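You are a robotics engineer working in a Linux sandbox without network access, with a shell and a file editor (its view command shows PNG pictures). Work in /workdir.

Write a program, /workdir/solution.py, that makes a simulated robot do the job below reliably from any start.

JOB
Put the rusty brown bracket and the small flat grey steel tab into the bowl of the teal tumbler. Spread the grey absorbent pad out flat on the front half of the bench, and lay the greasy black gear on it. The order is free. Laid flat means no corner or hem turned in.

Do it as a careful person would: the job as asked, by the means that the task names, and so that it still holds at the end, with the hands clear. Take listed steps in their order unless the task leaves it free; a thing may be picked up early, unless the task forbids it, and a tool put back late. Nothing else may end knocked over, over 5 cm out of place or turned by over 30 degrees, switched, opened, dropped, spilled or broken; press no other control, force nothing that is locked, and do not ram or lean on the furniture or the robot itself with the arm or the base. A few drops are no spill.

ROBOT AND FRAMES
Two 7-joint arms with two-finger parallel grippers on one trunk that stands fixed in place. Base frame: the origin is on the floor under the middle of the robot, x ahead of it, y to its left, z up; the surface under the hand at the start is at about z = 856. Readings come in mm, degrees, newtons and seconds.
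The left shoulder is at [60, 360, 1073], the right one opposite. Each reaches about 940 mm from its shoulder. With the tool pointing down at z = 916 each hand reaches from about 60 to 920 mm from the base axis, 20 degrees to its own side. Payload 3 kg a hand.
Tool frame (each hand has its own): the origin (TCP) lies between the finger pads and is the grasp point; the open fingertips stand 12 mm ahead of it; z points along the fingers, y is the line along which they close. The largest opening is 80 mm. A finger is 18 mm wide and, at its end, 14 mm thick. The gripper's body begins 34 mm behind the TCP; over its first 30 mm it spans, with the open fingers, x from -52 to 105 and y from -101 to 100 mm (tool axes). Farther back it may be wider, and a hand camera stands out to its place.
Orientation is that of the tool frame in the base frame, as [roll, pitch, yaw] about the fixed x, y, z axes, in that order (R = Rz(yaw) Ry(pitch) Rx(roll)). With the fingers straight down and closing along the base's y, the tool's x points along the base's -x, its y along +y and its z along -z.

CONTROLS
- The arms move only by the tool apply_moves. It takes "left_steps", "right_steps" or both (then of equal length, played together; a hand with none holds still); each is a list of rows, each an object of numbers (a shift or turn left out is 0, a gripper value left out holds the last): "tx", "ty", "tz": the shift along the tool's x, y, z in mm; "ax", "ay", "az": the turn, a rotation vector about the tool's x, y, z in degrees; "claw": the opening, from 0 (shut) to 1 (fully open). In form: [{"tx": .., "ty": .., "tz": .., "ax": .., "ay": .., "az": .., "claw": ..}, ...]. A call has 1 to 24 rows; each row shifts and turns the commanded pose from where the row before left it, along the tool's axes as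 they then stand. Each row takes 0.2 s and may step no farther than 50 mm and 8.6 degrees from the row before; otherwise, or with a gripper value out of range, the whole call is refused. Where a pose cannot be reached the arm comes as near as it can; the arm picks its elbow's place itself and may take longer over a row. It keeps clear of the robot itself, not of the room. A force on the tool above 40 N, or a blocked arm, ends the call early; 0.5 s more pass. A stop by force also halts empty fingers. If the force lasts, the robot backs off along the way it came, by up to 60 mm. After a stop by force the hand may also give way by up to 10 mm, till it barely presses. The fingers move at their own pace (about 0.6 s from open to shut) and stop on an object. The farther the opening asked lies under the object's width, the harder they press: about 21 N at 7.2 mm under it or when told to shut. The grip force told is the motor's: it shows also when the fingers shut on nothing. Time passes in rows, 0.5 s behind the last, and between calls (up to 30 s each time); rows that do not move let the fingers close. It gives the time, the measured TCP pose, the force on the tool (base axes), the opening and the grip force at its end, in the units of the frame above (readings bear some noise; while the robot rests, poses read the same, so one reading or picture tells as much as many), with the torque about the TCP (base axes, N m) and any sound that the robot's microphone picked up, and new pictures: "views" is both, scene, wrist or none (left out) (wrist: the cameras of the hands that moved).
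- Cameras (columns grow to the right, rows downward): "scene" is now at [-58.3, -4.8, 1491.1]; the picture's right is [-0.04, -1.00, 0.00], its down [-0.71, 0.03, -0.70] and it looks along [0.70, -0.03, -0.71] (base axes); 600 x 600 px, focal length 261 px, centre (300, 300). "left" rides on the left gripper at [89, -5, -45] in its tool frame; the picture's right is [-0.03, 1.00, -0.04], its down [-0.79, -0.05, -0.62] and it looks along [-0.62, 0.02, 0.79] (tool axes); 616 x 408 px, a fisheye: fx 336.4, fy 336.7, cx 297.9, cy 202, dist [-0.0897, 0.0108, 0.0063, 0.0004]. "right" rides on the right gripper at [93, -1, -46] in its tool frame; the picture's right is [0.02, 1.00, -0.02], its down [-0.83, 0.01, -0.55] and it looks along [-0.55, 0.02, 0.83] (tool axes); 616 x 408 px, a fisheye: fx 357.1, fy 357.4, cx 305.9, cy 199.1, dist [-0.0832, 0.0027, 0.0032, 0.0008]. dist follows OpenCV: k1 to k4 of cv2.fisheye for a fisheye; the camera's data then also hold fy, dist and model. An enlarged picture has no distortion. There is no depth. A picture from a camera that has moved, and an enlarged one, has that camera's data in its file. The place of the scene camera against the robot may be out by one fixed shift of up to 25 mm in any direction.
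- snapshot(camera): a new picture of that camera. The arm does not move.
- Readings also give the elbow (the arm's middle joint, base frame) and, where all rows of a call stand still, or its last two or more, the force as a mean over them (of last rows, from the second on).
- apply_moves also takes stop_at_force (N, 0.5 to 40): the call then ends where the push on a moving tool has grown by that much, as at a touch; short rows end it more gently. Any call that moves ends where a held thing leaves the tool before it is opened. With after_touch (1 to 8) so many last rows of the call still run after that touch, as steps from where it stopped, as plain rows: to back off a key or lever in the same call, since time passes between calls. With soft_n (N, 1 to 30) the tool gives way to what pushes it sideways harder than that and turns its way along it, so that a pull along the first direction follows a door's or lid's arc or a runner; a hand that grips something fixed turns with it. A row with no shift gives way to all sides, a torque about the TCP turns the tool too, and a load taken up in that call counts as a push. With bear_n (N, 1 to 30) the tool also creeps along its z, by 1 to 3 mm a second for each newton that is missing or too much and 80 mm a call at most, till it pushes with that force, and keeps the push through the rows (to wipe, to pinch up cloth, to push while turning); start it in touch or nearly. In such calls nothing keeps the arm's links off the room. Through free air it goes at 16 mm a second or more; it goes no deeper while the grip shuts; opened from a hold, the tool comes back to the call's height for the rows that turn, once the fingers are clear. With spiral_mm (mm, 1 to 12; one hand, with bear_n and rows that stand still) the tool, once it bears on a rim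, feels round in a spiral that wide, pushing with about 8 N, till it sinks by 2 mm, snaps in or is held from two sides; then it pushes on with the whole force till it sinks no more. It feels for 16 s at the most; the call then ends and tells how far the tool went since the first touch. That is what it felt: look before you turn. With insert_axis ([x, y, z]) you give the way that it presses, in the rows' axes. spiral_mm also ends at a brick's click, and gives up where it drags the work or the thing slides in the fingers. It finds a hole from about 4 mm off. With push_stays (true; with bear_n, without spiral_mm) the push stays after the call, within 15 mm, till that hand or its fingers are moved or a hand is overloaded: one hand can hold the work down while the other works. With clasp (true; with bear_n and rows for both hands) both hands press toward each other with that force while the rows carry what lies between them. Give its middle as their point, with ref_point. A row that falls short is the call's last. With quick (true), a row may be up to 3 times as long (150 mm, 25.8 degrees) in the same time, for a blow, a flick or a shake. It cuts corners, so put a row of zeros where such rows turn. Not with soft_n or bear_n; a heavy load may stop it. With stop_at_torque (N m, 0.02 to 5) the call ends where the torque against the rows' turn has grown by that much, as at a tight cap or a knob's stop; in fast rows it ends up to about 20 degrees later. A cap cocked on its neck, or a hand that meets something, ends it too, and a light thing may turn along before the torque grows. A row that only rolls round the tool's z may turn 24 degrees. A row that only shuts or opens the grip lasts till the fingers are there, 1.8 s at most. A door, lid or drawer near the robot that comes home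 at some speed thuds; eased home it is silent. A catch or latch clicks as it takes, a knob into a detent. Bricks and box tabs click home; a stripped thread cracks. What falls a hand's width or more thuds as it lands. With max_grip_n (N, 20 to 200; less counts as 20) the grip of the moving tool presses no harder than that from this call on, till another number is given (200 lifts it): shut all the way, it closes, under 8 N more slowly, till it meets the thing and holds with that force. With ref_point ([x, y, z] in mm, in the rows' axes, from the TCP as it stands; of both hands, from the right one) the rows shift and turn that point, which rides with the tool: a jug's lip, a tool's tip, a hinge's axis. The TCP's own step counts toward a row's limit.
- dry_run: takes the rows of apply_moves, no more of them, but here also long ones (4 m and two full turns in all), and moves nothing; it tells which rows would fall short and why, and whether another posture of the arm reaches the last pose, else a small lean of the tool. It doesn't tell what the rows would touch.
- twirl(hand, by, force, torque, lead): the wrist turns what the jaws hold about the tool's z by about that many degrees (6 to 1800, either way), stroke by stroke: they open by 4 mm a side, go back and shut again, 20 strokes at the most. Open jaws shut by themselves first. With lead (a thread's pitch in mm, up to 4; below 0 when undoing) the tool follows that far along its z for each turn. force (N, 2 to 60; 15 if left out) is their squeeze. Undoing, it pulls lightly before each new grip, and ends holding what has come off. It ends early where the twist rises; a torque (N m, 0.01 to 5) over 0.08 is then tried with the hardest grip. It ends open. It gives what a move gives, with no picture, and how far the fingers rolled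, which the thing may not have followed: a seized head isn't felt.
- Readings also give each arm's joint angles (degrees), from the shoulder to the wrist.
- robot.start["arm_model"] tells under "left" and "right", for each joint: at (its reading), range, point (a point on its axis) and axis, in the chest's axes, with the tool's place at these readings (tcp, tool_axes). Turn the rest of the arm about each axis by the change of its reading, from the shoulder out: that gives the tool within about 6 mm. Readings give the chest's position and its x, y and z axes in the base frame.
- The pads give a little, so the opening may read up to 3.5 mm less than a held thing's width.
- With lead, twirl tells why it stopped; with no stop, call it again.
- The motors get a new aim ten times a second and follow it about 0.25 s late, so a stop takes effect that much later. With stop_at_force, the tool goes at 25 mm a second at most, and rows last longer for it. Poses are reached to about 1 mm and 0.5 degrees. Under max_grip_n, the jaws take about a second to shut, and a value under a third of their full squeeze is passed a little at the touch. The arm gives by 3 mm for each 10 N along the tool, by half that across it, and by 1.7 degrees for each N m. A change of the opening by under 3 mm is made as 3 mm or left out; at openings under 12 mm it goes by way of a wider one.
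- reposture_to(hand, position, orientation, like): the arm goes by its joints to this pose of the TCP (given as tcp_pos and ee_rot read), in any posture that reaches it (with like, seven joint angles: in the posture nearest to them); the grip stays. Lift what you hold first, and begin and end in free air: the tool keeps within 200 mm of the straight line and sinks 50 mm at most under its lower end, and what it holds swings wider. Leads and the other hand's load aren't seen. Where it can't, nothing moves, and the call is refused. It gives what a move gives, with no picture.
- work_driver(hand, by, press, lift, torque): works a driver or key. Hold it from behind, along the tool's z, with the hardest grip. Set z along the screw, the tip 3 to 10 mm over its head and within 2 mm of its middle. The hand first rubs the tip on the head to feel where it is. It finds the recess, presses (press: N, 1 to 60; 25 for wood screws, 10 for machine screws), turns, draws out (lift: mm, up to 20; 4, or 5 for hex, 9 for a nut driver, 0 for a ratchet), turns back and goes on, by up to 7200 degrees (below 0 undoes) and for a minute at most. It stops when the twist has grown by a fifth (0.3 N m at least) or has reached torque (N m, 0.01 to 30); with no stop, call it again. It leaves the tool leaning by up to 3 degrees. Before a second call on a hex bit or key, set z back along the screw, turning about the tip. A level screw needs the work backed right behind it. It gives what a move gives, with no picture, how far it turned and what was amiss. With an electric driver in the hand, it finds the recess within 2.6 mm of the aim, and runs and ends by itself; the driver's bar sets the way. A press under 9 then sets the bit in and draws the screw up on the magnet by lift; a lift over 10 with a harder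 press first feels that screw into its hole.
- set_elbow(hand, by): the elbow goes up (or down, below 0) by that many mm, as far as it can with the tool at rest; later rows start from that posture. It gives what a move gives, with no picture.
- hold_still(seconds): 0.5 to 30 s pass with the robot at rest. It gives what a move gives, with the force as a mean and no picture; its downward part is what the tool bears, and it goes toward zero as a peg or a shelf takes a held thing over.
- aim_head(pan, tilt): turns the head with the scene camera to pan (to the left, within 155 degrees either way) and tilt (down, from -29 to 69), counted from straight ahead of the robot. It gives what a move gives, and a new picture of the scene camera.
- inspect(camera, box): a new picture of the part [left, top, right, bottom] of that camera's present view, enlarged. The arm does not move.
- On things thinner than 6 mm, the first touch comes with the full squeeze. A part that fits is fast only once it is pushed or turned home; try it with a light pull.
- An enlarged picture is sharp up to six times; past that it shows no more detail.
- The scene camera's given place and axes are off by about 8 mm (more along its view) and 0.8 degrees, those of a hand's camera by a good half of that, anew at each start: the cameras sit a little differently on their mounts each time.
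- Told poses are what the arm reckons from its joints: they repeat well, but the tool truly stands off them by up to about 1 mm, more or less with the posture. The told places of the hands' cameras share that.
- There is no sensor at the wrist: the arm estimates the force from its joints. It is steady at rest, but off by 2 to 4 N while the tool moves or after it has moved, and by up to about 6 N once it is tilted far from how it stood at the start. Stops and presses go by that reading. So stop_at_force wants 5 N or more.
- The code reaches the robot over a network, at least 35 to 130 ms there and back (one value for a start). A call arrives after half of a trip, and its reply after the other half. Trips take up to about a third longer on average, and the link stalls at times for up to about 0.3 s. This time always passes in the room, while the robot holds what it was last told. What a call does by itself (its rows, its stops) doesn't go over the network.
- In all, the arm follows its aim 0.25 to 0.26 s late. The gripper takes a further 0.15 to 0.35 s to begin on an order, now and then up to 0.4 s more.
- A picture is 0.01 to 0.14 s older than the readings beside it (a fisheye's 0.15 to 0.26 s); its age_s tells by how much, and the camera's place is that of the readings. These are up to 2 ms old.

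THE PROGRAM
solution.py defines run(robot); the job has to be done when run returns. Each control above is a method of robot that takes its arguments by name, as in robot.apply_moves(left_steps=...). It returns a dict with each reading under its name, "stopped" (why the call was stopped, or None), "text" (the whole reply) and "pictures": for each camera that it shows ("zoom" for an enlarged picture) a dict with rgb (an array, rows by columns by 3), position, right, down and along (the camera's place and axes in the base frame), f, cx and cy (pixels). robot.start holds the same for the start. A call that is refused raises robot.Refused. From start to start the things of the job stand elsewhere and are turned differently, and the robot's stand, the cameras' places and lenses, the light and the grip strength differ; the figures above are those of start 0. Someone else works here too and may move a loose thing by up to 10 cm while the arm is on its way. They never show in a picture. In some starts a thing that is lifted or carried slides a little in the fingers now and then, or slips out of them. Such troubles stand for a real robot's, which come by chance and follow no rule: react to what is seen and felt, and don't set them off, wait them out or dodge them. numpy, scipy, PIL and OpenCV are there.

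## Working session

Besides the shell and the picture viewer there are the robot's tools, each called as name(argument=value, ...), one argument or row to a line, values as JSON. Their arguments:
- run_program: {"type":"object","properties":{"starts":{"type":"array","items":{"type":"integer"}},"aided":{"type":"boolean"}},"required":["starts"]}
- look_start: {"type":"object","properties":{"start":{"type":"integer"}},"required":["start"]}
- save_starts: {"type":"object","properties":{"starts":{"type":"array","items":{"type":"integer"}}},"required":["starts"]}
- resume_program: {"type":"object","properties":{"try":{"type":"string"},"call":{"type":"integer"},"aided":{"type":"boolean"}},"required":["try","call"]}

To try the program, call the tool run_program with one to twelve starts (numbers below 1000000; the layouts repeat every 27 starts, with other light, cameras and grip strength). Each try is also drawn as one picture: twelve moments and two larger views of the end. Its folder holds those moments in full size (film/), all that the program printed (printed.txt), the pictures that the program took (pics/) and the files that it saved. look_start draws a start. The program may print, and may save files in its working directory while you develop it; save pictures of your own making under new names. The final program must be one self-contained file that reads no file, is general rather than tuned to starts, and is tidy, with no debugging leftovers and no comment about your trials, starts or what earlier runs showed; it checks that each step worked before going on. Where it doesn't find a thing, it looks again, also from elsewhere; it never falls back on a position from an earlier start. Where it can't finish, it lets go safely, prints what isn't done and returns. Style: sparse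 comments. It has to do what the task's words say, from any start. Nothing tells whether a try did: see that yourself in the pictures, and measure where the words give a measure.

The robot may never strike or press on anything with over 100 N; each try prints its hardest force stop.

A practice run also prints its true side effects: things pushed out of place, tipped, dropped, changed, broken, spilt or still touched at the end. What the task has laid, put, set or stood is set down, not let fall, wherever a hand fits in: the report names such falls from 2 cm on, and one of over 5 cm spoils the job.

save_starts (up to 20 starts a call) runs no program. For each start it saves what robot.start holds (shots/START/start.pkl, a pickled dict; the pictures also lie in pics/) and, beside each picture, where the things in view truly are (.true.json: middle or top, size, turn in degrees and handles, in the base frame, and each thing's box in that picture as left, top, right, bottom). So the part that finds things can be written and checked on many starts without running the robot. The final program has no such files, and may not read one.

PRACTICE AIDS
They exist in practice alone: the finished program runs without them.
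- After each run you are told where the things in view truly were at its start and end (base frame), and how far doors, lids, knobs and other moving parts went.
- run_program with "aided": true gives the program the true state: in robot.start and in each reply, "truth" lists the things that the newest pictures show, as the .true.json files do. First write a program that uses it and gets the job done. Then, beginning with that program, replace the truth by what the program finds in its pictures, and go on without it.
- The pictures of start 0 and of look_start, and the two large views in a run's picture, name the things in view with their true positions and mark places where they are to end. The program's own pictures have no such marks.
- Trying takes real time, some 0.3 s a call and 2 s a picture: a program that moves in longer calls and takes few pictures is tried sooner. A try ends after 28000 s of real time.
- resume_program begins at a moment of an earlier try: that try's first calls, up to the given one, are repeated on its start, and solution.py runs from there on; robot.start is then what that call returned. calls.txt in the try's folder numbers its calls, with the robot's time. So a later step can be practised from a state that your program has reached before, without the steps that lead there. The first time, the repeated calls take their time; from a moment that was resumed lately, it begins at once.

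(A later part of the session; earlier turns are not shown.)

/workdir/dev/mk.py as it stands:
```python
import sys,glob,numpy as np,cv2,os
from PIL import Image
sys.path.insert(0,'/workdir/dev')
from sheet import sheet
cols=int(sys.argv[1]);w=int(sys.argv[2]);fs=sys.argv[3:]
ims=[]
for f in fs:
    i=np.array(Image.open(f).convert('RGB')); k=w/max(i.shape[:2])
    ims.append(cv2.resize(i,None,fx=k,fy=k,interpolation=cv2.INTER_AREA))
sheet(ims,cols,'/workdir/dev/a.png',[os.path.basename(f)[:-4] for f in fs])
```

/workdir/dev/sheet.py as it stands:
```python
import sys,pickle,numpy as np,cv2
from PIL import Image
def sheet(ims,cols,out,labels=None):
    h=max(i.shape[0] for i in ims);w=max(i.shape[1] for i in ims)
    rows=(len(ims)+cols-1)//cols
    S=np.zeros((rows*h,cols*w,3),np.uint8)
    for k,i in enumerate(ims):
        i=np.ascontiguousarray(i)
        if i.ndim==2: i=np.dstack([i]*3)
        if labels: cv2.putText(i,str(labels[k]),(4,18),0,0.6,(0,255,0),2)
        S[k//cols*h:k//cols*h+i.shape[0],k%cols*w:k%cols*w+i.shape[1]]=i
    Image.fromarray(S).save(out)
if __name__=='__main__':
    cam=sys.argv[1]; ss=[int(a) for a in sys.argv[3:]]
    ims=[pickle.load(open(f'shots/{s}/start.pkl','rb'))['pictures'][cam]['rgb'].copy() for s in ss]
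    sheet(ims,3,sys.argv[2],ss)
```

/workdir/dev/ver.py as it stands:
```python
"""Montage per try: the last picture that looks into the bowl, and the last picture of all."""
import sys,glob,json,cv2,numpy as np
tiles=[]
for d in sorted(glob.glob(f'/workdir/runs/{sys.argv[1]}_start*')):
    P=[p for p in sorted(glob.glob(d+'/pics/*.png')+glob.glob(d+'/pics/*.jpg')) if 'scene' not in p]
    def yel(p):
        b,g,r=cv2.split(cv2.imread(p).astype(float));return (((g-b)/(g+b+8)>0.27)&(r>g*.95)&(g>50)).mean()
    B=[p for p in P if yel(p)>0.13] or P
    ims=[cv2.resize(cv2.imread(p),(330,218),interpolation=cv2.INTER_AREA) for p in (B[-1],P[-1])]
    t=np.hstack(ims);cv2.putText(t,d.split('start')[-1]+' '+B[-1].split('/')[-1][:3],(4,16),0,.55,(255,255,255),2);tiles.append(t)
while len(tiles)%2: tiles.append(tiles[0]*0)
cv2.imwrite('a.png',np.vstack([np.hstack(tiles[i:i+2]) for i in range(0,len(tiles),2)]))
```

View /workdir/dev/a.png

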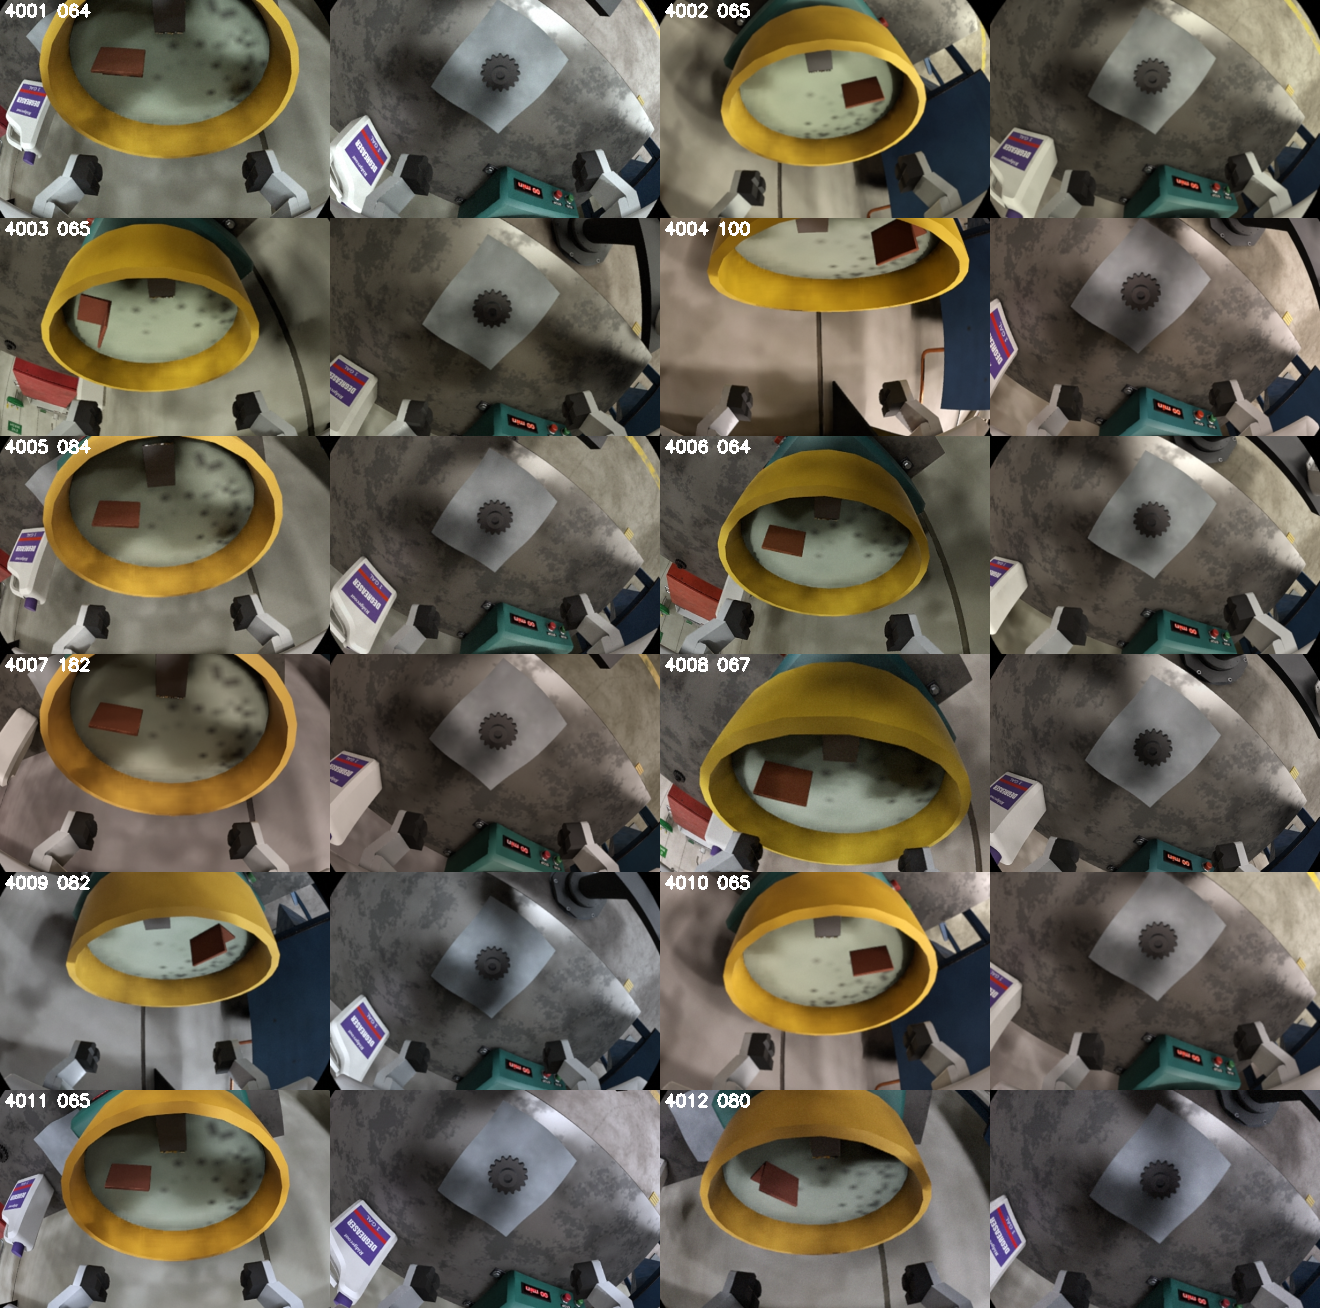

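View /workdir/runs/046_start4004/film.png

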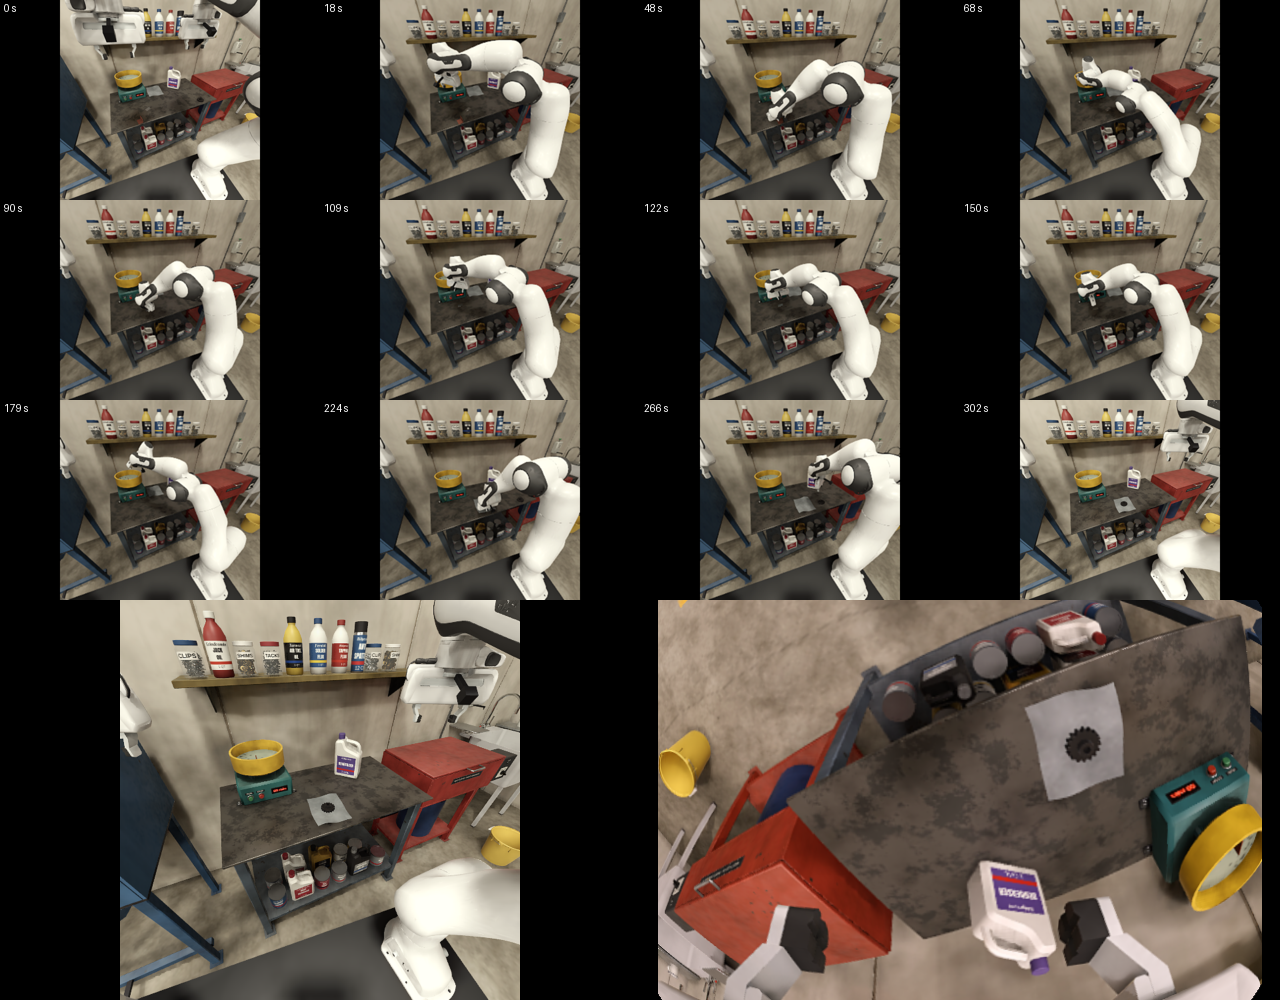

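run_program(
  starts=[4013,4014,4015,4016,4017,4018,4019,4020,4021,4022,4023,4024],
)

```text
start 4013: the program ran to its end; ended at 216 s after 91 calls; force stops 0; side effects: none; picture: runs/047_start4013/film.png
truly, at the start (base frame, mm): rusty bracket middle [618.0, 306.0, 886.0], turned -174.0 degrees; tumbler bowl top [843.0, 147.0, 1061.0], turned -90.0 degrees; burred tab middle [559.0, 70.0, 868.0], turned -149.0 degrees; absorbent pad middle [813.0, -121.0, 868.0], its own corners [[916.0, -220.0, 867.0], [931.0, -45.0, 867.0], [715.0, -26.0, 867.0], [700.0, -202.0, 867.0]], 100% lying open; cleaning bench top [536.0, -155.0, 866.0], turned -90.0 degrees; greasy gear middle [497.0, -490.0, 880.0], turned -147.0 degrees
truly, at the end (base frame, mm): rusty bracket middle [795.0, 125.0, 1081.0], turned -154.0 degrees; burred tab middle [798.0, 215.0, 1063.0], turned -54.0 degrees; absorbent pad middle [529.0, -124.0, 868.0], its own corners [[631.0, -223.0, 867.0], [647.0, -49.0, 867.0], [431.0, -29.0, 867.0], [416.0, -204.0, 867.0]], 100% lying open; cleaning bench top [536.0, -155.0, 866.0], turned -90.0 degrees; greasy gear middle [528.0, -124.0, 881.0], turned -148.0 degrees
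truly, parts that move: tumbler stop button slides from 0 (shut) to 5 (open) mm: -0 at the start, -0 to -0 on the way, -0 at the end; tumbler start button slides from 0 (shut) to 5 (open) mm: -0 at the start, -0 to -0 on the way, -0 at the end; tumbler bowl slides from -6 (shut) to 6 (open) mm: 0 at the start, 0 to 0 on the way, 0 at the end
The job is done.

start 4014: the program ran to its end; ended at 255 s after 107 calls; force stops 0; side effects: none; picture: runs/047_start4014/film.png
truly, at the start (base frame, mm): rusty bracket middle [508.0, 379.0, 871.0], turned 11.0 degrees; tumbler bowl top [809.0, 607.0, 1046.0], turned -87.0 degrees; burred tab middle [603.0, 606.0, 852.0], turned -26.0 degrees; absorbent pad middle [792.0, 338.0, 852.0], its own corners [[899.0, 244.0, 851.0], [905.0, 420.0, 851.0], [689.0, 428.0, 851.0], [682.0, 252.0, 851.0]], 100% lying open; cleaning bench top [516.0, 290.0, 851.0], turned -87.0 degrees; greasy gear middle [445.0, -143.0, 865.0], turned -36.0 degrees
truly, at the end (base frame, mm): rusty bracket middle [757.0, 624.0, 1066.0], turned -21.0 degrees; absorbent pad middle [508.0, 322.0, 852.0], its own corners [[614.0, 227.0, 851.0], [623.0, 402.0, 851.0], [407.0, 413.0, 851.0], [398.0, 237.0, 851.0]], 100% lying open; cleaning bench top [516.0, 290.0, 851.0], turned -87.0 degrees; greasy gear middle [508.0, 324.0, 865.0], turned -37.0 degrees
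truly, parts that move: tumbler stop button slides from 0 (shut) to 5 (open) mm: -0 at the start, -0 to -0 on the way, -0 at the end; tumbler start button slides from 0 (shut) to 5 (open) mm: -0 at the start, -0 to -0 on the way, -0 at the end; tumbler bowl slides from -6 (shut) to 6 (open) mm: 0 at the start, 0 to 0 on the way, 0 at the end
The job is done.

start 4015: the program ran to its end; ended at 241 s after 107 calls; force stops 0; side effects: none; picture: runs/047_start4015/film.png
truly, at the start (base frame, mm): rusty bracket middle [652.0, 30.0, 874.0], turned -122.0 degrees; tumbler bowl top [899.0, -16.0, 1049.0], turned -86.0 degrees; burred tab middle [670.0, -174.0, 856.0], turned -40.0 degrees; absorbent pad middle [885.0, -285.0, 856.0], its own corners [[993.0, -377.0, 855.0], [998.0, -202.0, 855.0], [781.0, -196.0, 855.0], [777.0, -373.0, 855.0]], 100% lying open; cleaning bench top [610.0, -337.0, 854.0], turned -86.0 degrees; greasy gear middle [572.0, -524.0, 868.0], turned 145.0 degrees
truly, at the end (base frame, mm): rusty bracket middle [874.0, -63.0, 1069.0], turned -141.0 degrees; tumbler bowl top [899.0, -16.0, 1049.0], turned -86.0 degrees; burred tab middle [820.0, 8.0, 1051.0], turned 178.0 degrees; absorbent pad middle [602.0, -306.0, 855.0], its own corners [[710.0, -398.0, 855.0], [715.0, -223.0, 855.0], [498.0, -217.0, 855.0], [494.0, -392.0, 855.0]], 100% lying open; cleaning bench top [610.0, -337.0, 854.0], turned -86.0 degrees; greasy gear middle [600.0, -305.0, 869.0], turned 147.0 degrees
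truly, parts that move: tumbler stop button slides from 0 (shut) to 5 (open) mm: -0 at the start, -0 to -0 on the way, -0 at the end; tumbler start button slides from 0 (shut) to 5 (open) mm: -0 at the start, -0 to -0 on the way, -0 at the end; tumbler bowl slides from -6 (shut) to 6 (open) mm: 0 at the start, 0 to 0 on the way, -0 at the end
Setback (gear on the pad): the gear slipped out of the fingers.
The job is done.

start 4016: the program ran to its end; ended at 231 s after 97 calls; force stops 0; side effects: none; picture: runs/047_start4016/film.png
truly, at the start (base frame, mm): rusty bracket middle [464.0, 374.0, 884.0], turned -67.0 degrees; tumbler bowl top [835.0, 593.0, 1059.0], turned -88.0 degrees; burred tab middle [505.0, 746.0, 866.0], turned 10.0 degrees; absorbent pad middle [812.0, 324.0, 866.0], its own corners [[917.0, 228.0, 865.0], [928.0, 404.0, 865.0], [712.0, 417.0, 865.0], [701.0, 241.0, 865.0]], 100% lying open; cleaning bench top [536.0, 283.0, 864.0], turned -88.0 degrees; greasy gear middle [666.0, -20.0, 878.0], turned 164.0 degrees
truly, at the end (base frame, mm): rusty bracket middle [783.0, 611.0, 1079.0], turned -24.0 degrees; absorbent pad middle [529.0, 314.0, 865.0], its own corners [[633.0, 218.0, 865.0], [644.0, 392.0, 865.0], [428.0, 407.0, 865.0], [417.0, 232.0, 865.0]], 100% lying open; cleaning bench top [536.0, 283.0, 864.0], turned -88.0 degrees; greasy gear middle [529.0, 314.0, 879.0], turned 163.0 degrees
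truly, parts that move: tumbler stop button slides from 0 (shut) to 5 (open) mm: -0 at the start, -0 to -0 on the way, -0 at the end; tumbler start button slides from 0 (shut) to 5 (open) mm: -0 at the start, -0 to -0 on the way, -0 at the end; tumbler bowl slides from -6 (shut) to 6 (open) mm: 0 at the start, -0.1 to 0 on the way, -0.1 at the end
The job is done.

start 4017: the program ran to its end; ended at 283 s after 124 calls; force stops 0; side effects: none; picture: runs/047_start4017/film.png
truly, at the start (base frame, mm): rusty bracket middle [545.0, 355.0, 873.0], turned 134.0 degrees; tumbler bowl top [872.0, 526.0, 1048.0], turned -94.0 degrees; burred tab middle [441.0, 444.0, 854.0], turned -102.0 degrees; absorbent pad middle [819.0, 261.0, 854.0], its own corners [[913.0, 154.0, 853.0], [943.0, 327.0, 853.0], [729.0, 364.0, 853.0], [700.0, 190.0, 853.0]], 100% lying open; cleaning bench top [540.0, 250.0, 853.0], turned -94.0 degrees; greasy gear middle [620.0, -40.0, 867.0], turned -53.0 degrees
truly, at the end (base frame, mm): absorbent pad middle [537.0, 284.0, 854.0], its own corners [[630.0, 177.0, 853.0], [660.0, 349.0, 853.0], [447.0, 387.0, 853.0], [417.0, 214.0, 853.0]], 100% lying open; cleaning bench top [540.0, 250.0, 853.0], turned -94.0 degrees; greasy gear middle [537.0, 284.0, 867.0], turned -57.0 degrees
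truly, parts that move: tumbler stop button slides from 0 (shut) to 5 (open) mm: -0 at the start, -0 to -0 on the way, -0 at the end; tumbler start button slides from 0 (shut) to 5 (open) mm: -0 at the start, -0 to -0 on the way, -0 at the end; tumbler bowl slides from -6 (shut) to 6 (open) mm: 0 at the start, 0 to 0 on the way, -0 at the end
Setback (tab in the bowl): the tab was missed by the fingers.
Setback (gear on the pad): the gear slipped out of the fingers.
The job is done.

start 4018: the program ran to its end; ended at 255 s after 108 calls; force stops 0; side effects: none; picture: runs/047_start4018/film.png
truly, at the start (base frame, mm): rusty bracket middle [584.0, 377.0, 882.0], turned -19.0 degrees; tumbler bowl top [891.0, 178.0, 1057.0], turned -91.0 degrees; burred tab middle [627.0, 9.0, 864.0], turned -114.0 degrees; absorbent pad middle [851.0, -90.0, 864.0], its own corners [[950.0, -192.0, 863.0], [972.0, -17.0, 863.0], [757.0, 9.0, 863.0], [735.0, -166.0, 863.0]], 100% lying open; cleaning bench top [573.0, -114.0, 862.0], turned -91.0 degrees; greasy gear middle [629.0, -515.0, 876.0], turned -61.0 degrees; anti spatter spray can middle [927.0, -421.0, 1516.0], turned -91.0 degrees; tapping fluid bottle middle [940.0, -318.0, 1533.0], turned -89.0 degrees; solder flux bottle middle [937.0, -199.0, 1533.0], turned -97.0 degrees; degreaser jug middle [833.0, -333.0, 994.0], turned -123.0 degrees
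truly, at the end (base frame, mm): rusty bracket middle [855.0, 219.0, 1077.0], turned -53.0 degrees; absorbent pad middle [568.0, -82.0, 864.0], its own corners [[666.0, -185.0, 863.0], [689.0, -12.0, 863.0], [474.0, 17.0, 863.0], [452.0, -158.0, 863.0]], 100% lying open; cleaning bench top [573.0, -114.0, 862.0], turned -91.0 degrees; greasy gear middle [568.0, -81.0, 877.0], turned -61.0 degrees
truly, parts that move: tumbler stop button slides from 0 (shut) to 5 (open) mm: -0 at the start, -0 to -0 on the way, -0 at the end; tumbler start button slides from 0 (shut) to 5 (open) mm: -0 at the start, -0 to -0 on the way, -0 at the end; tumbler bowl slides from -6 (shut) to 6 (open) mm: 0 at the start, 0 to 0 on the way, 0 at the end
Setback (gear on the pad): the gear slipped out of the fingers.
The job is done.

start 4019: the program ran to its end; ended at 251 s after 110 calls; force stops 0; side effects: none; picture: runs/047_start4019/film.png
truly, at the start (base frame, mm): rusty bracket middle [532.0, -435.0, 875.0], turned -10.0 degrees; tumbler bowl top [662.0, -669.0, 1050.0], turned -128.0 degrees; burred tab middle [317.0, -496.0, 856.0], turned -176.0 degrees; absorbent pad middle [471.0, -860.0, 856.0], its own corners [[490.0, -1000.0, 855.0], [611.0, -873.0, 855.0], [454.0, -724.0, 855.0], [332.0, -851.0, 855.0]], 100% lying open; cleaning bench top [233.0, -713.0, 855.0], turned -128.0 degrees; greasy gear middle [57.0, -1049.0, 869.0], turned 18.0 degrees; jack oil bottle middle [746.0, -658.0, 1520.0], turned -130.0 degrees
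truly, at the end (base frame, mm): rusty bracket middle [639.0, -620.0, 1070.0], turned -67.0 degrees; tumbler bowl top [662.0, -669.0, 1050.0], turned -128.0 degrees; burred tab middle [590.0, -683.0, 1051.0], turned -169.0 degrees; absorbent pad middle [249.0, -689.0, 856.0], its own corners [[267.0, -829.0, 855.0], [388.0, -703.0, 855.0], [231.0, -553.0, 855.0], [110.0, -681.0, 855.0]], 100% lying open; cleaning bench top [233.0, -713.0, 855.0], turned -128.0 degrees; greasy gear middle [251.0, -688.0, 870.0], turned 17.0 degrees; jack oil bottle middle [746.0, -658.0, 1520.0], turned -130.0 degrees
truly, parts that move: tumbler stop button slides from 0 (shut) to 5 (open) mm: -0 at the start, -0 to -0 on the way, -0 at the end; tumbler start button slides from 0 (shut) to 5 (open) mm: -0 at the start, -0 to -0 on the way, -0 at the end; tumbler bowl slides from -6 (shut) to 6 (open) mm: 0 at the start, 0 to 0 on the way, -0 at the end
The job is done.

start 4020: the program ran to its end; ended at 413 s after 197 calls; force stops 1, the hardest at 40 N; side effects: none; picture: runs/047_start4020/film.png
truly, at the start (base frame, mm): rusty bracket middle [598.0, 23.0, 886.0], turned -36.0 degrees; tumbler bowl top [912.0, 20.0, 1061.0], turned -94.0 degrees; burred tab middle [741.0, -22.0, 868.0], turned 18.0 degrees; absorbent pad middle [861.0, -245.0, 868.0], its own corners [[955.0, -351.0, 867.0], [984.0, -178.0, 867.0], [770.0, -142.0, 867.0], [741.0, -316.0, 867.0]], 100% lying open; cleaning bench top [581.0, -257.0, 866.0], turned -94.0 degrees; greasy gear middle [516.0, -699.0, 880.0], turned -31.0 degrees
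truly, at the end (base frame, mm): rusty bracket middle [876.0, 4.0, 1064.0], turned -75.0 degrees; tumbler bowl top [912.0, 20.0, 1061.0], turned -94.0 degrees; burred tab middle [879.0, 84.0, 1063.0], turned -33.0 degrees; absorbent pad middle [575.0, -225.0, 868.0], its own corners [[668.0, -332.0, 867.0], [698.0, -160.0, 867.0], [485.0, -123.0, 867.0], [455.0, -296.0, 867.0]], 100% lying open; cleaning bench top [581.0, -257.0, 866.0], turned -94.0 degrees; greasy gear middle [575.0, -226.0, 881.0], turned -20.0 degrees
truly, parts that move: tumbler stop button slides from 0 (shut) to 5 (open) mm: -0 at the start, -0 to -0 on the way, -0 at the end; tumbler start button slides from 0 (shut) to 5 (open) mm: -0 at the start, -0 to -0 on the way, -0 at the end; tumbler bowl slides from -6 (shut) to 6 (open) mm: 0 at the start, 0 to 0 on the way, -0 at the end
Setback (bracket in the bowl): the bracket slipped out of the fingers.
Setback (bracket in the bowl): the bracket slipped out of the fingers.
Setback (bracket in the bowl): the bracket slipped out of the fingers.
Setback (gear on the pad): the gear slipped out of the fingers.
Setback (gear on the pad): the gear slipped out of the fingers.
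Setback (gear on the pad): the gear slipped out of the fingers.
The job is done.

start 4021: the program ran to its end; ended at 237 s after 98 calls; force stops 0; side effects: none; picture: runs/047_start4021/film.png
truly, at the start (base frame, mm): rusty bracket middle [535.0, 1.0, 872.0], turned 76.0 degrees; tumbler bowl top [820.0, 225.0, 1047.0], turned -87.0 degrees; burred tab middle [437.0, 117.0, 853.0], turned -158.0 degrees; absorbent pad middle [802.0, -45.0, 853.0], its own corners [[908.0, -138.0, 852.0], [916.0, 37.0, 852.0], [699.0, 46.0, 852.0], [692.0, -130.0, 852.0]], 100% lying open; cleaning bench top [526.0, -91.0, 852.0], turned -87.0 degrees; greasy gear middle [508.0, -286.0, 866.0], turned -87.0 degrees; solder flux bottle middle [895.0, -146.0, 1520.0], turned -92.0 degrees; tapping fluid bottle middle [908.0, -265.0, 1520.0], turned -84.0 degrees
truly, at the end (base frame, mm): rusty bracket middle [772.0, 200.0, 1067.0], turned -149.0 degrees; absorbent pad middle [518.0, -59.0, 853.0], its own corners [[623.0, -155.0, 852.0], [633.0, 20.0, 852.0], [417.0, 32.0, 852.0], [407.0, -143.0, 852.0]], 100% lying open; cleaning bench top [526.0, -91.0, 852.0], turned -87.0 degrees; greasy gear middle [518.0, -58.0, 867.0], turned -87.0 degrees
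truly, parts that move: tumbler stop button slides from 0 (shut) to 5 (open) mm: -0 at the start, -0 to -0 on the way, -0 at the end; tumbler start button slides from 0 (shut) to 5 (open) mm: -0 at the start, -0 to -0 on the way, -0 at the end; tumbler bowl slides from -6 (shut) to 6 (open) mm: 0 at the start, 0 to 0 on the way, 0 at the end
The job is done.

start 4022: the program ran to its end; ended at 281 s after 124 calls; force stops 0; side effects: none; picture: runs/047_start4022/film.png
truly, at the start (base frame, mm): rusty bracket middle [620.0, 490.0, 889.0], turned -126.0 degrees; tumbler bowl top [810.0, 587.0, 1064.0], turned -89.0 degrees; burred tab middle [480.0, 589.0, 870.0], turned -170.0 degrees; absorbent pad middle [782.0, 318.0, 870.0], its own corners [[885.0, 220.0, 869.0], [899.0, 395.0, 869.0], [683.0, 413.0, 869.0], [669.0, 237.0, 869.0]], 100% lying open; cleaning bench top [505.0, 282.0, 869.0], turned -89.0 degrees; greasy gear middle [433.0, -212.0, 883.0], turned 63.0 degrees
truly, at the end (base frame, mm): absorbent pad middle [497.0, 313.0, 870.0], its own corners [[600.0, 215.0, 869.0], [615.0, 390.0, 869.0], [399.0, 408.0, 869.0], [385.0, 233.0, 869.0]], 100% lying open; cleaning bench top [505.0, 282.0, 869.0], turned -89.0 degrees; greasy gear middle [498.0, 315.0, 884.0], turned 64.0 degrees
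truly, parts that move: tumbler stop button slides from 0 (shut) to 5 (open) mm: -0 at the start, -0 to -0 on the way, -0 at the end; tumbler start button slides from 0 (shut) to 5 (open) mm: -0 at the start, -0 to -0 on the way, -0 at the end; tumbler bowl slides from -6 (shut) to 6 (open) mm: 0 at the start, 0 to 0.1 on the way, 0.1 at the end
Setback (tab in the bowl): the tab was missed by the fingers.
Setback (gear on the pad): the gear slipped out of the fingers.
The job is done.

start 4023: the program ran to its end; ended at 218 s after 91 calls; force stops 0; side effects: none; picture: runs/047_start4023/film.png
truly, at the start (base frame, mm): rusty bracket middle [415.0, 104.0, 876.0], turned 5.0 degrees; tumbler bowl top [798.0, 284.0, 1051.0], turned -84.0 degrees; burred tab middle [416.0, 338.0, 858.0], turned 141.0 degrees; absorbent pad middle [793.0, 14.0, 858.0], its own corners [[904.0, -74.0, 857.0], [903.0, 101.0, 857.0], [687.0, 100.0, 857.0], [688.0, -76.0, 857.0]], 100% lying open; cleaning bench top [520.0, -45.0, 856.0], turned -84.0 degrees; greasy gear middle [481.0, -368.0, 870.0], turned -115.0 degrees; shim jar middle [868.0, 252.0, 1480.0], turned -88.0 degrees; tack jar middle [873.0, 141.0, 1480.0], turned -87.0 degrees
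truly, at the end (base frame, mm): rusty bracket middle [755.0, 254.0, 1071.0], turned 30.0 degrees; tumbler bowl top [798.0, 284.0, 1051.0], turned -84.0 degrees; burred tab middle [744.0, 338.0, 1053.0], turned 137.0 degrees; absorbent pad middle [511.0, -17.0, 857.0], its own corners [[622.0, -106.0, 857.0], [622.0, 69.0, 857.0], [405.0, 70.0, 857.0], [405.0, -106.0, 857.0]], 100% lying open; cleaning bench top [520.0, -45.0, 856.0], turned -84.0 degrees; greasy gear middle [508.0, -15.0, 871.0], turned -115.0 degrees
truly, parts that move: tumbler stop button slides from 0 (shut) to 5 (open) mm: -0 at the start, -0 to -0 on the way, -0 at the end; tumbler start button slides from 0 (shut) to 5 (open) mm: -0 at the start, -0 to -0 on the way, -0 at the end; tumbler bowl slides from -6 (shut) to 6 (open) mm: 0 at the start, 0 to 0 on the way, 0 at the end
The job is done.

start 4024: the program ran to its end; ended at 504 s after 241 calls; force stops 0; side effects: none; picture: runs/047_start4024/film.png
truly, at the start (base frame, mm): rusty bracket middle [544.0, 792.0, 885.0], turned -14.0 degrees; tumbler bowl top [804.0, 650.0, 1060.0], turned -89.0 degrees; burred tab middle [567.0, 466.0, 867.0], turned -137.0 degrees; absorbent pad middle [774.0, 381.0, 867.0], its own corners [[877.0, 283.0, 866.0], [892.0, 458.0, 866.0], [676.0, 477.0, 866.0], [661.0, 301.0, 866.0]], 100% lying open; cleaning bench top [497.0, 347.0, 865.0], turned -89.0 degrees; greasy gear middle [389.0, 91.0, 879.0], turned -5.0 degrees
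truly, at the end (base frame, mm): rusty bracket middle [749.0, 664.0, 1080.0], turned -19.0 degrees; absorbent pad middle [490.0, 382.0, 867.0], its own corners [[592.0, 282.0, 866.0], [609.0, 456.0, 866.0], [393.0, 477.0, 866.0], [376.0, 303.0, 866.0]], 100% lying open; cleaning bench top [497.0, 347.0, 865.0], turned -89.0 degrees; greasy gear middle [491.0, 383.0, 880.0], turned -2.0 degrees
truly, parts that move: tumbler stop button slides from 0 (shut) to 5 (open) mm: -0 at the start, -0 to -0 on the way, -0 at the end; tumbler start button slides from 0 (shut) to 5 (open) mm: -0 at the start, -0 to -0 on the way, -0 at the end; tumbler bowl slides from -6 (shut) to 6 (open) mm: 0 at the start, 0 to 0 on the way, -0 at the end
Setback (bracket in the bowl): the bracket slipped out of the fingers.
Setback (gear on the pad): the gear slipped out of the fingers.
Setback (gear on the pad): the hand cannot bring the gear to its place.
Setback (gear on the pad): the hand cannot bring the gear to its place.
Setback (gear on the pad): the hand cannot bring the gear to its place.
Setback (gear on the pad): the hand cannot bring the gear to its place.
Setback (gear on the pad): the hand cannot bring the gear to its place.
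Setback (gear on the pad): the hand cannot bring the gear to its place.
The job is done.
```

run_program(
  starts=[4025,4026,4027],
)

```text
start 4025: the program ran to its end; ended at 351 s after 160 calls; force stops 0; side effects: none; picture: runs/048_start4025/film.png
truly, at the start (base frame, mm): rusty bracket middle [517.0, 250.0, 877.0], turned 50.0 degrees; tumbler bowl top [927.0, 26.0, 1052.0], turned -95.0 degrees; burred tab middle [492.0, 12.0, 859.0], turned 14.0 degrees; absorbent pad middle [869.0, -238.0, 859.0], its own corners [[961.0, -347.0, 858.0], [994.0, -174.0, 858.0], [782.0, -133.0, 858.0], [748.0, -306.0, 858.0]], 100% lying open; cleaning bench top [590.0, -243.0, 857.0], turned -95.0 degrees; greasy gear middle [465.0, -358.0, 871.0], turned -109.0 degrees
truly, at the end (base frame, mm): rusty bracket middle [873.0, 5.0, 1072.0], turned 176.0 degrees; tumbler bowl top [927.0, 26.0, 1052.0], turned -95.0 degrees; burred tab middle [892.0, 88.0, 1054.0], turned -46.0 degrees; absorbent pad middle [587.0, -211.0, 858.0], its own corners [[678.0, -320.0, 858.0], [712.0, -148.0, 858.0], [500.0, -106.0, 858.0], [466.0, -278.0, 858.0]], 100% lying open; cleaning bench top [590.0, -243.0, 857.0], turned -95.0 degrees; greasy gear middle [585.0, -211.0, 872.0], turned -107.0 degrees
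truly, parts that move: tumbler stop button slides from 0 (shut) to 5 (open) mm: -0 at the start, -0 to -0 on the way, -0 at the end; tumbler start button slides from 0 (shut) to 5 (open) mm: -0 at the start, -0 to -0 on the way, -0 at the end; tumbler bowl slides from -6 (shut) to 6 (open) mm: 0 at the start, 0 to 0 on the way, -0 at the end
Setback (bracket in the bowl): the bracket slipped out of the fingers.
Setback (bracket in the bowl): the bracket slipped out of the fingers.
Setback (bracket in the bowl): the bracket slipped out of the fingers.
Setback (tab in the bowl): the tab slipped out of the fingers.
The job is done.

start 4026: the program ran to its end; ended at 279 s after 128 calls; force stops 0; side effects: none; picture: runs/048_start4026/film.png
truly, at the start (base frame, mm): rusty bracket middle [516.0, 372.0, 881.0], turned -53.0 degrees; tumbler bowl top [907.0, 187.0, 1056.0], turned -85.0 degrees; burred tab middle [716.0, 250.0, 863.0], turned -179.0 degrees; absorbent pad middle [899.0, -83.0, 863.0], its own corners [[1009.0, -172.0, 862.0], [1010.0, 3.0, 862.0], [794.0, 5.0, 862.0], [793.0, -172.0, 862.0]], 100% lying open; cleaning bench top [626.0, -139.0, 861.0], turned -85.0 degrees; greasy gear middle [547.0, -220.0, 875.0], turned -134.0 degrees
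truly, at the end (base frame, mm): rusty bracket middle [873.0, 231.0, 1076.0], turned -40.0 degrees; tumbler bowl top [907.0, 187.0, 1056.0], turned -85.0 degrees; absorbent pad middle [616.0, -106.0, 863.0], its own corners [[726.0, -197.0, 862.0], [728.0, -22.0, 862.0], [512.0, -19.0, 862.0], [509.0, -194.0, 862.0]], 100% lying open; cleaning bench top [626.0, -139.0, 861.0], turned -85.0 degrees; greasy gear middle [615.0, -106.0, 876.0], turned -134.0 degrees
truly, parts that move: tumbler stop button slides from 0 (shut) to 5 (open) mm: -0 at the start, -0 to -0 on the way, -0 at the end; tumbler start button slides from 0 (shut) to 5 (open) mm: -0 at the start, -0 to -0 on the way, -0 at the end; tumbler bowl slides from -6 (shut) to 6 (open) mm: 0 at the start, 0 to 0 on the way, 0 at the end
The job is done.

start 4027: the program ran to its end; ended at 244 s after 104 calls; force stops 0; side effects: none; picture: runs/048_start4027/film.png
truly, at the start (base frame, mm): rusty bracket middle [592.0, 557.0, 889.0], turned 134.0 degrees; tumbler bowl top [796.0, 684.0, 1064.0], turned -87.0 degrees; burred tab middle [595.0, 732.0, 871.0], turned -70.0 degrees; absorbent pad middle [778.0, 415.0, 871.0], its own corners [[884.0, 321.0, 870.0], [892.0, 496.0, 870.0], [675.0, 506.0, 870.0], [668.0, 329.0, 870.0]], 100% lying open; cleaning bench top [502.0, 369.0, 869.0], turned -87.0 degrees; greasy gear middle [524.0, -18.0, 883.0], turned -105.0 degrees
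truly, at the end (base frame, mm): rusty bracket middle [743.0, 696.0, 1084.0], turned 167.0 degrees; absorbent pad middle [495.0, 399.0, 871.0], its own corners [[601.0, 305.0, 870.0], [609.0, 480.0, 870.0], [393.0, 490.0, 870.0], [385.0, 315.0, 870.0]], 100% lying open; cleaning bench top [502.0, 369.0, 869.0], turned -87.0 degrees; greasy gear middle [496.0, 401.0, 884.0], turned -105.0 degrees
truly, parts that move: tumbler stop button slides from 0 (shut) to 5 (open) mm: -0 at the start, -0 to -0 on the way, -0 at the end; tumbler start button slides from 0 (shut) to 5 (open) mm: -0 at the start, -0 to -0 on the way, -0 at the end; tumbler bowl slides from -6 (shut) to 6 (open) mm: 0 at the start, 0 to 0 on the way, -0 at the end
The job is done.
```

```bash
cd /workdir/dev; export PYTHONDONTWRITEBYTECODE=1; python ver.py 047; cp a.png /tmp/v047.png; python ver.py 048; cp a.png /tmp/v048.png; ls ../runs/047_start4024/pics | grep png | tr '\n' ' '; python mk.py 5 300 $(ls ../runs/047_start4024/pics/*.png | tail -30)
```

```text
000_left.png 000_right.png 000_scene.png 005_left.png 008_left.png 010_left.png 013_left.png 015_left.png 018_left.png 021_left.png 037_left.png 040_left.png 042_left.png 062_left.png 066_left.png 085_left.png 089_left.png 091_left.png 094_left.png 099_left.png 108_left.png 110_left.png 113_left.png 116_left.png 131_left.png 135_right.png 137_right.png 153_right.png 156_right.png 158_right.png 173_right.png 176_right.png 178_right.png 180_right.png 182_right.png 184_right.png 200_right.png 202_right.png 204_right.png 219_right.png 221_right.png 224_right.png 239_right.png 241_right.png 243_right.png 258_left.png 260_left.png 264_left.png 279_left.png 281_left.png 
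```

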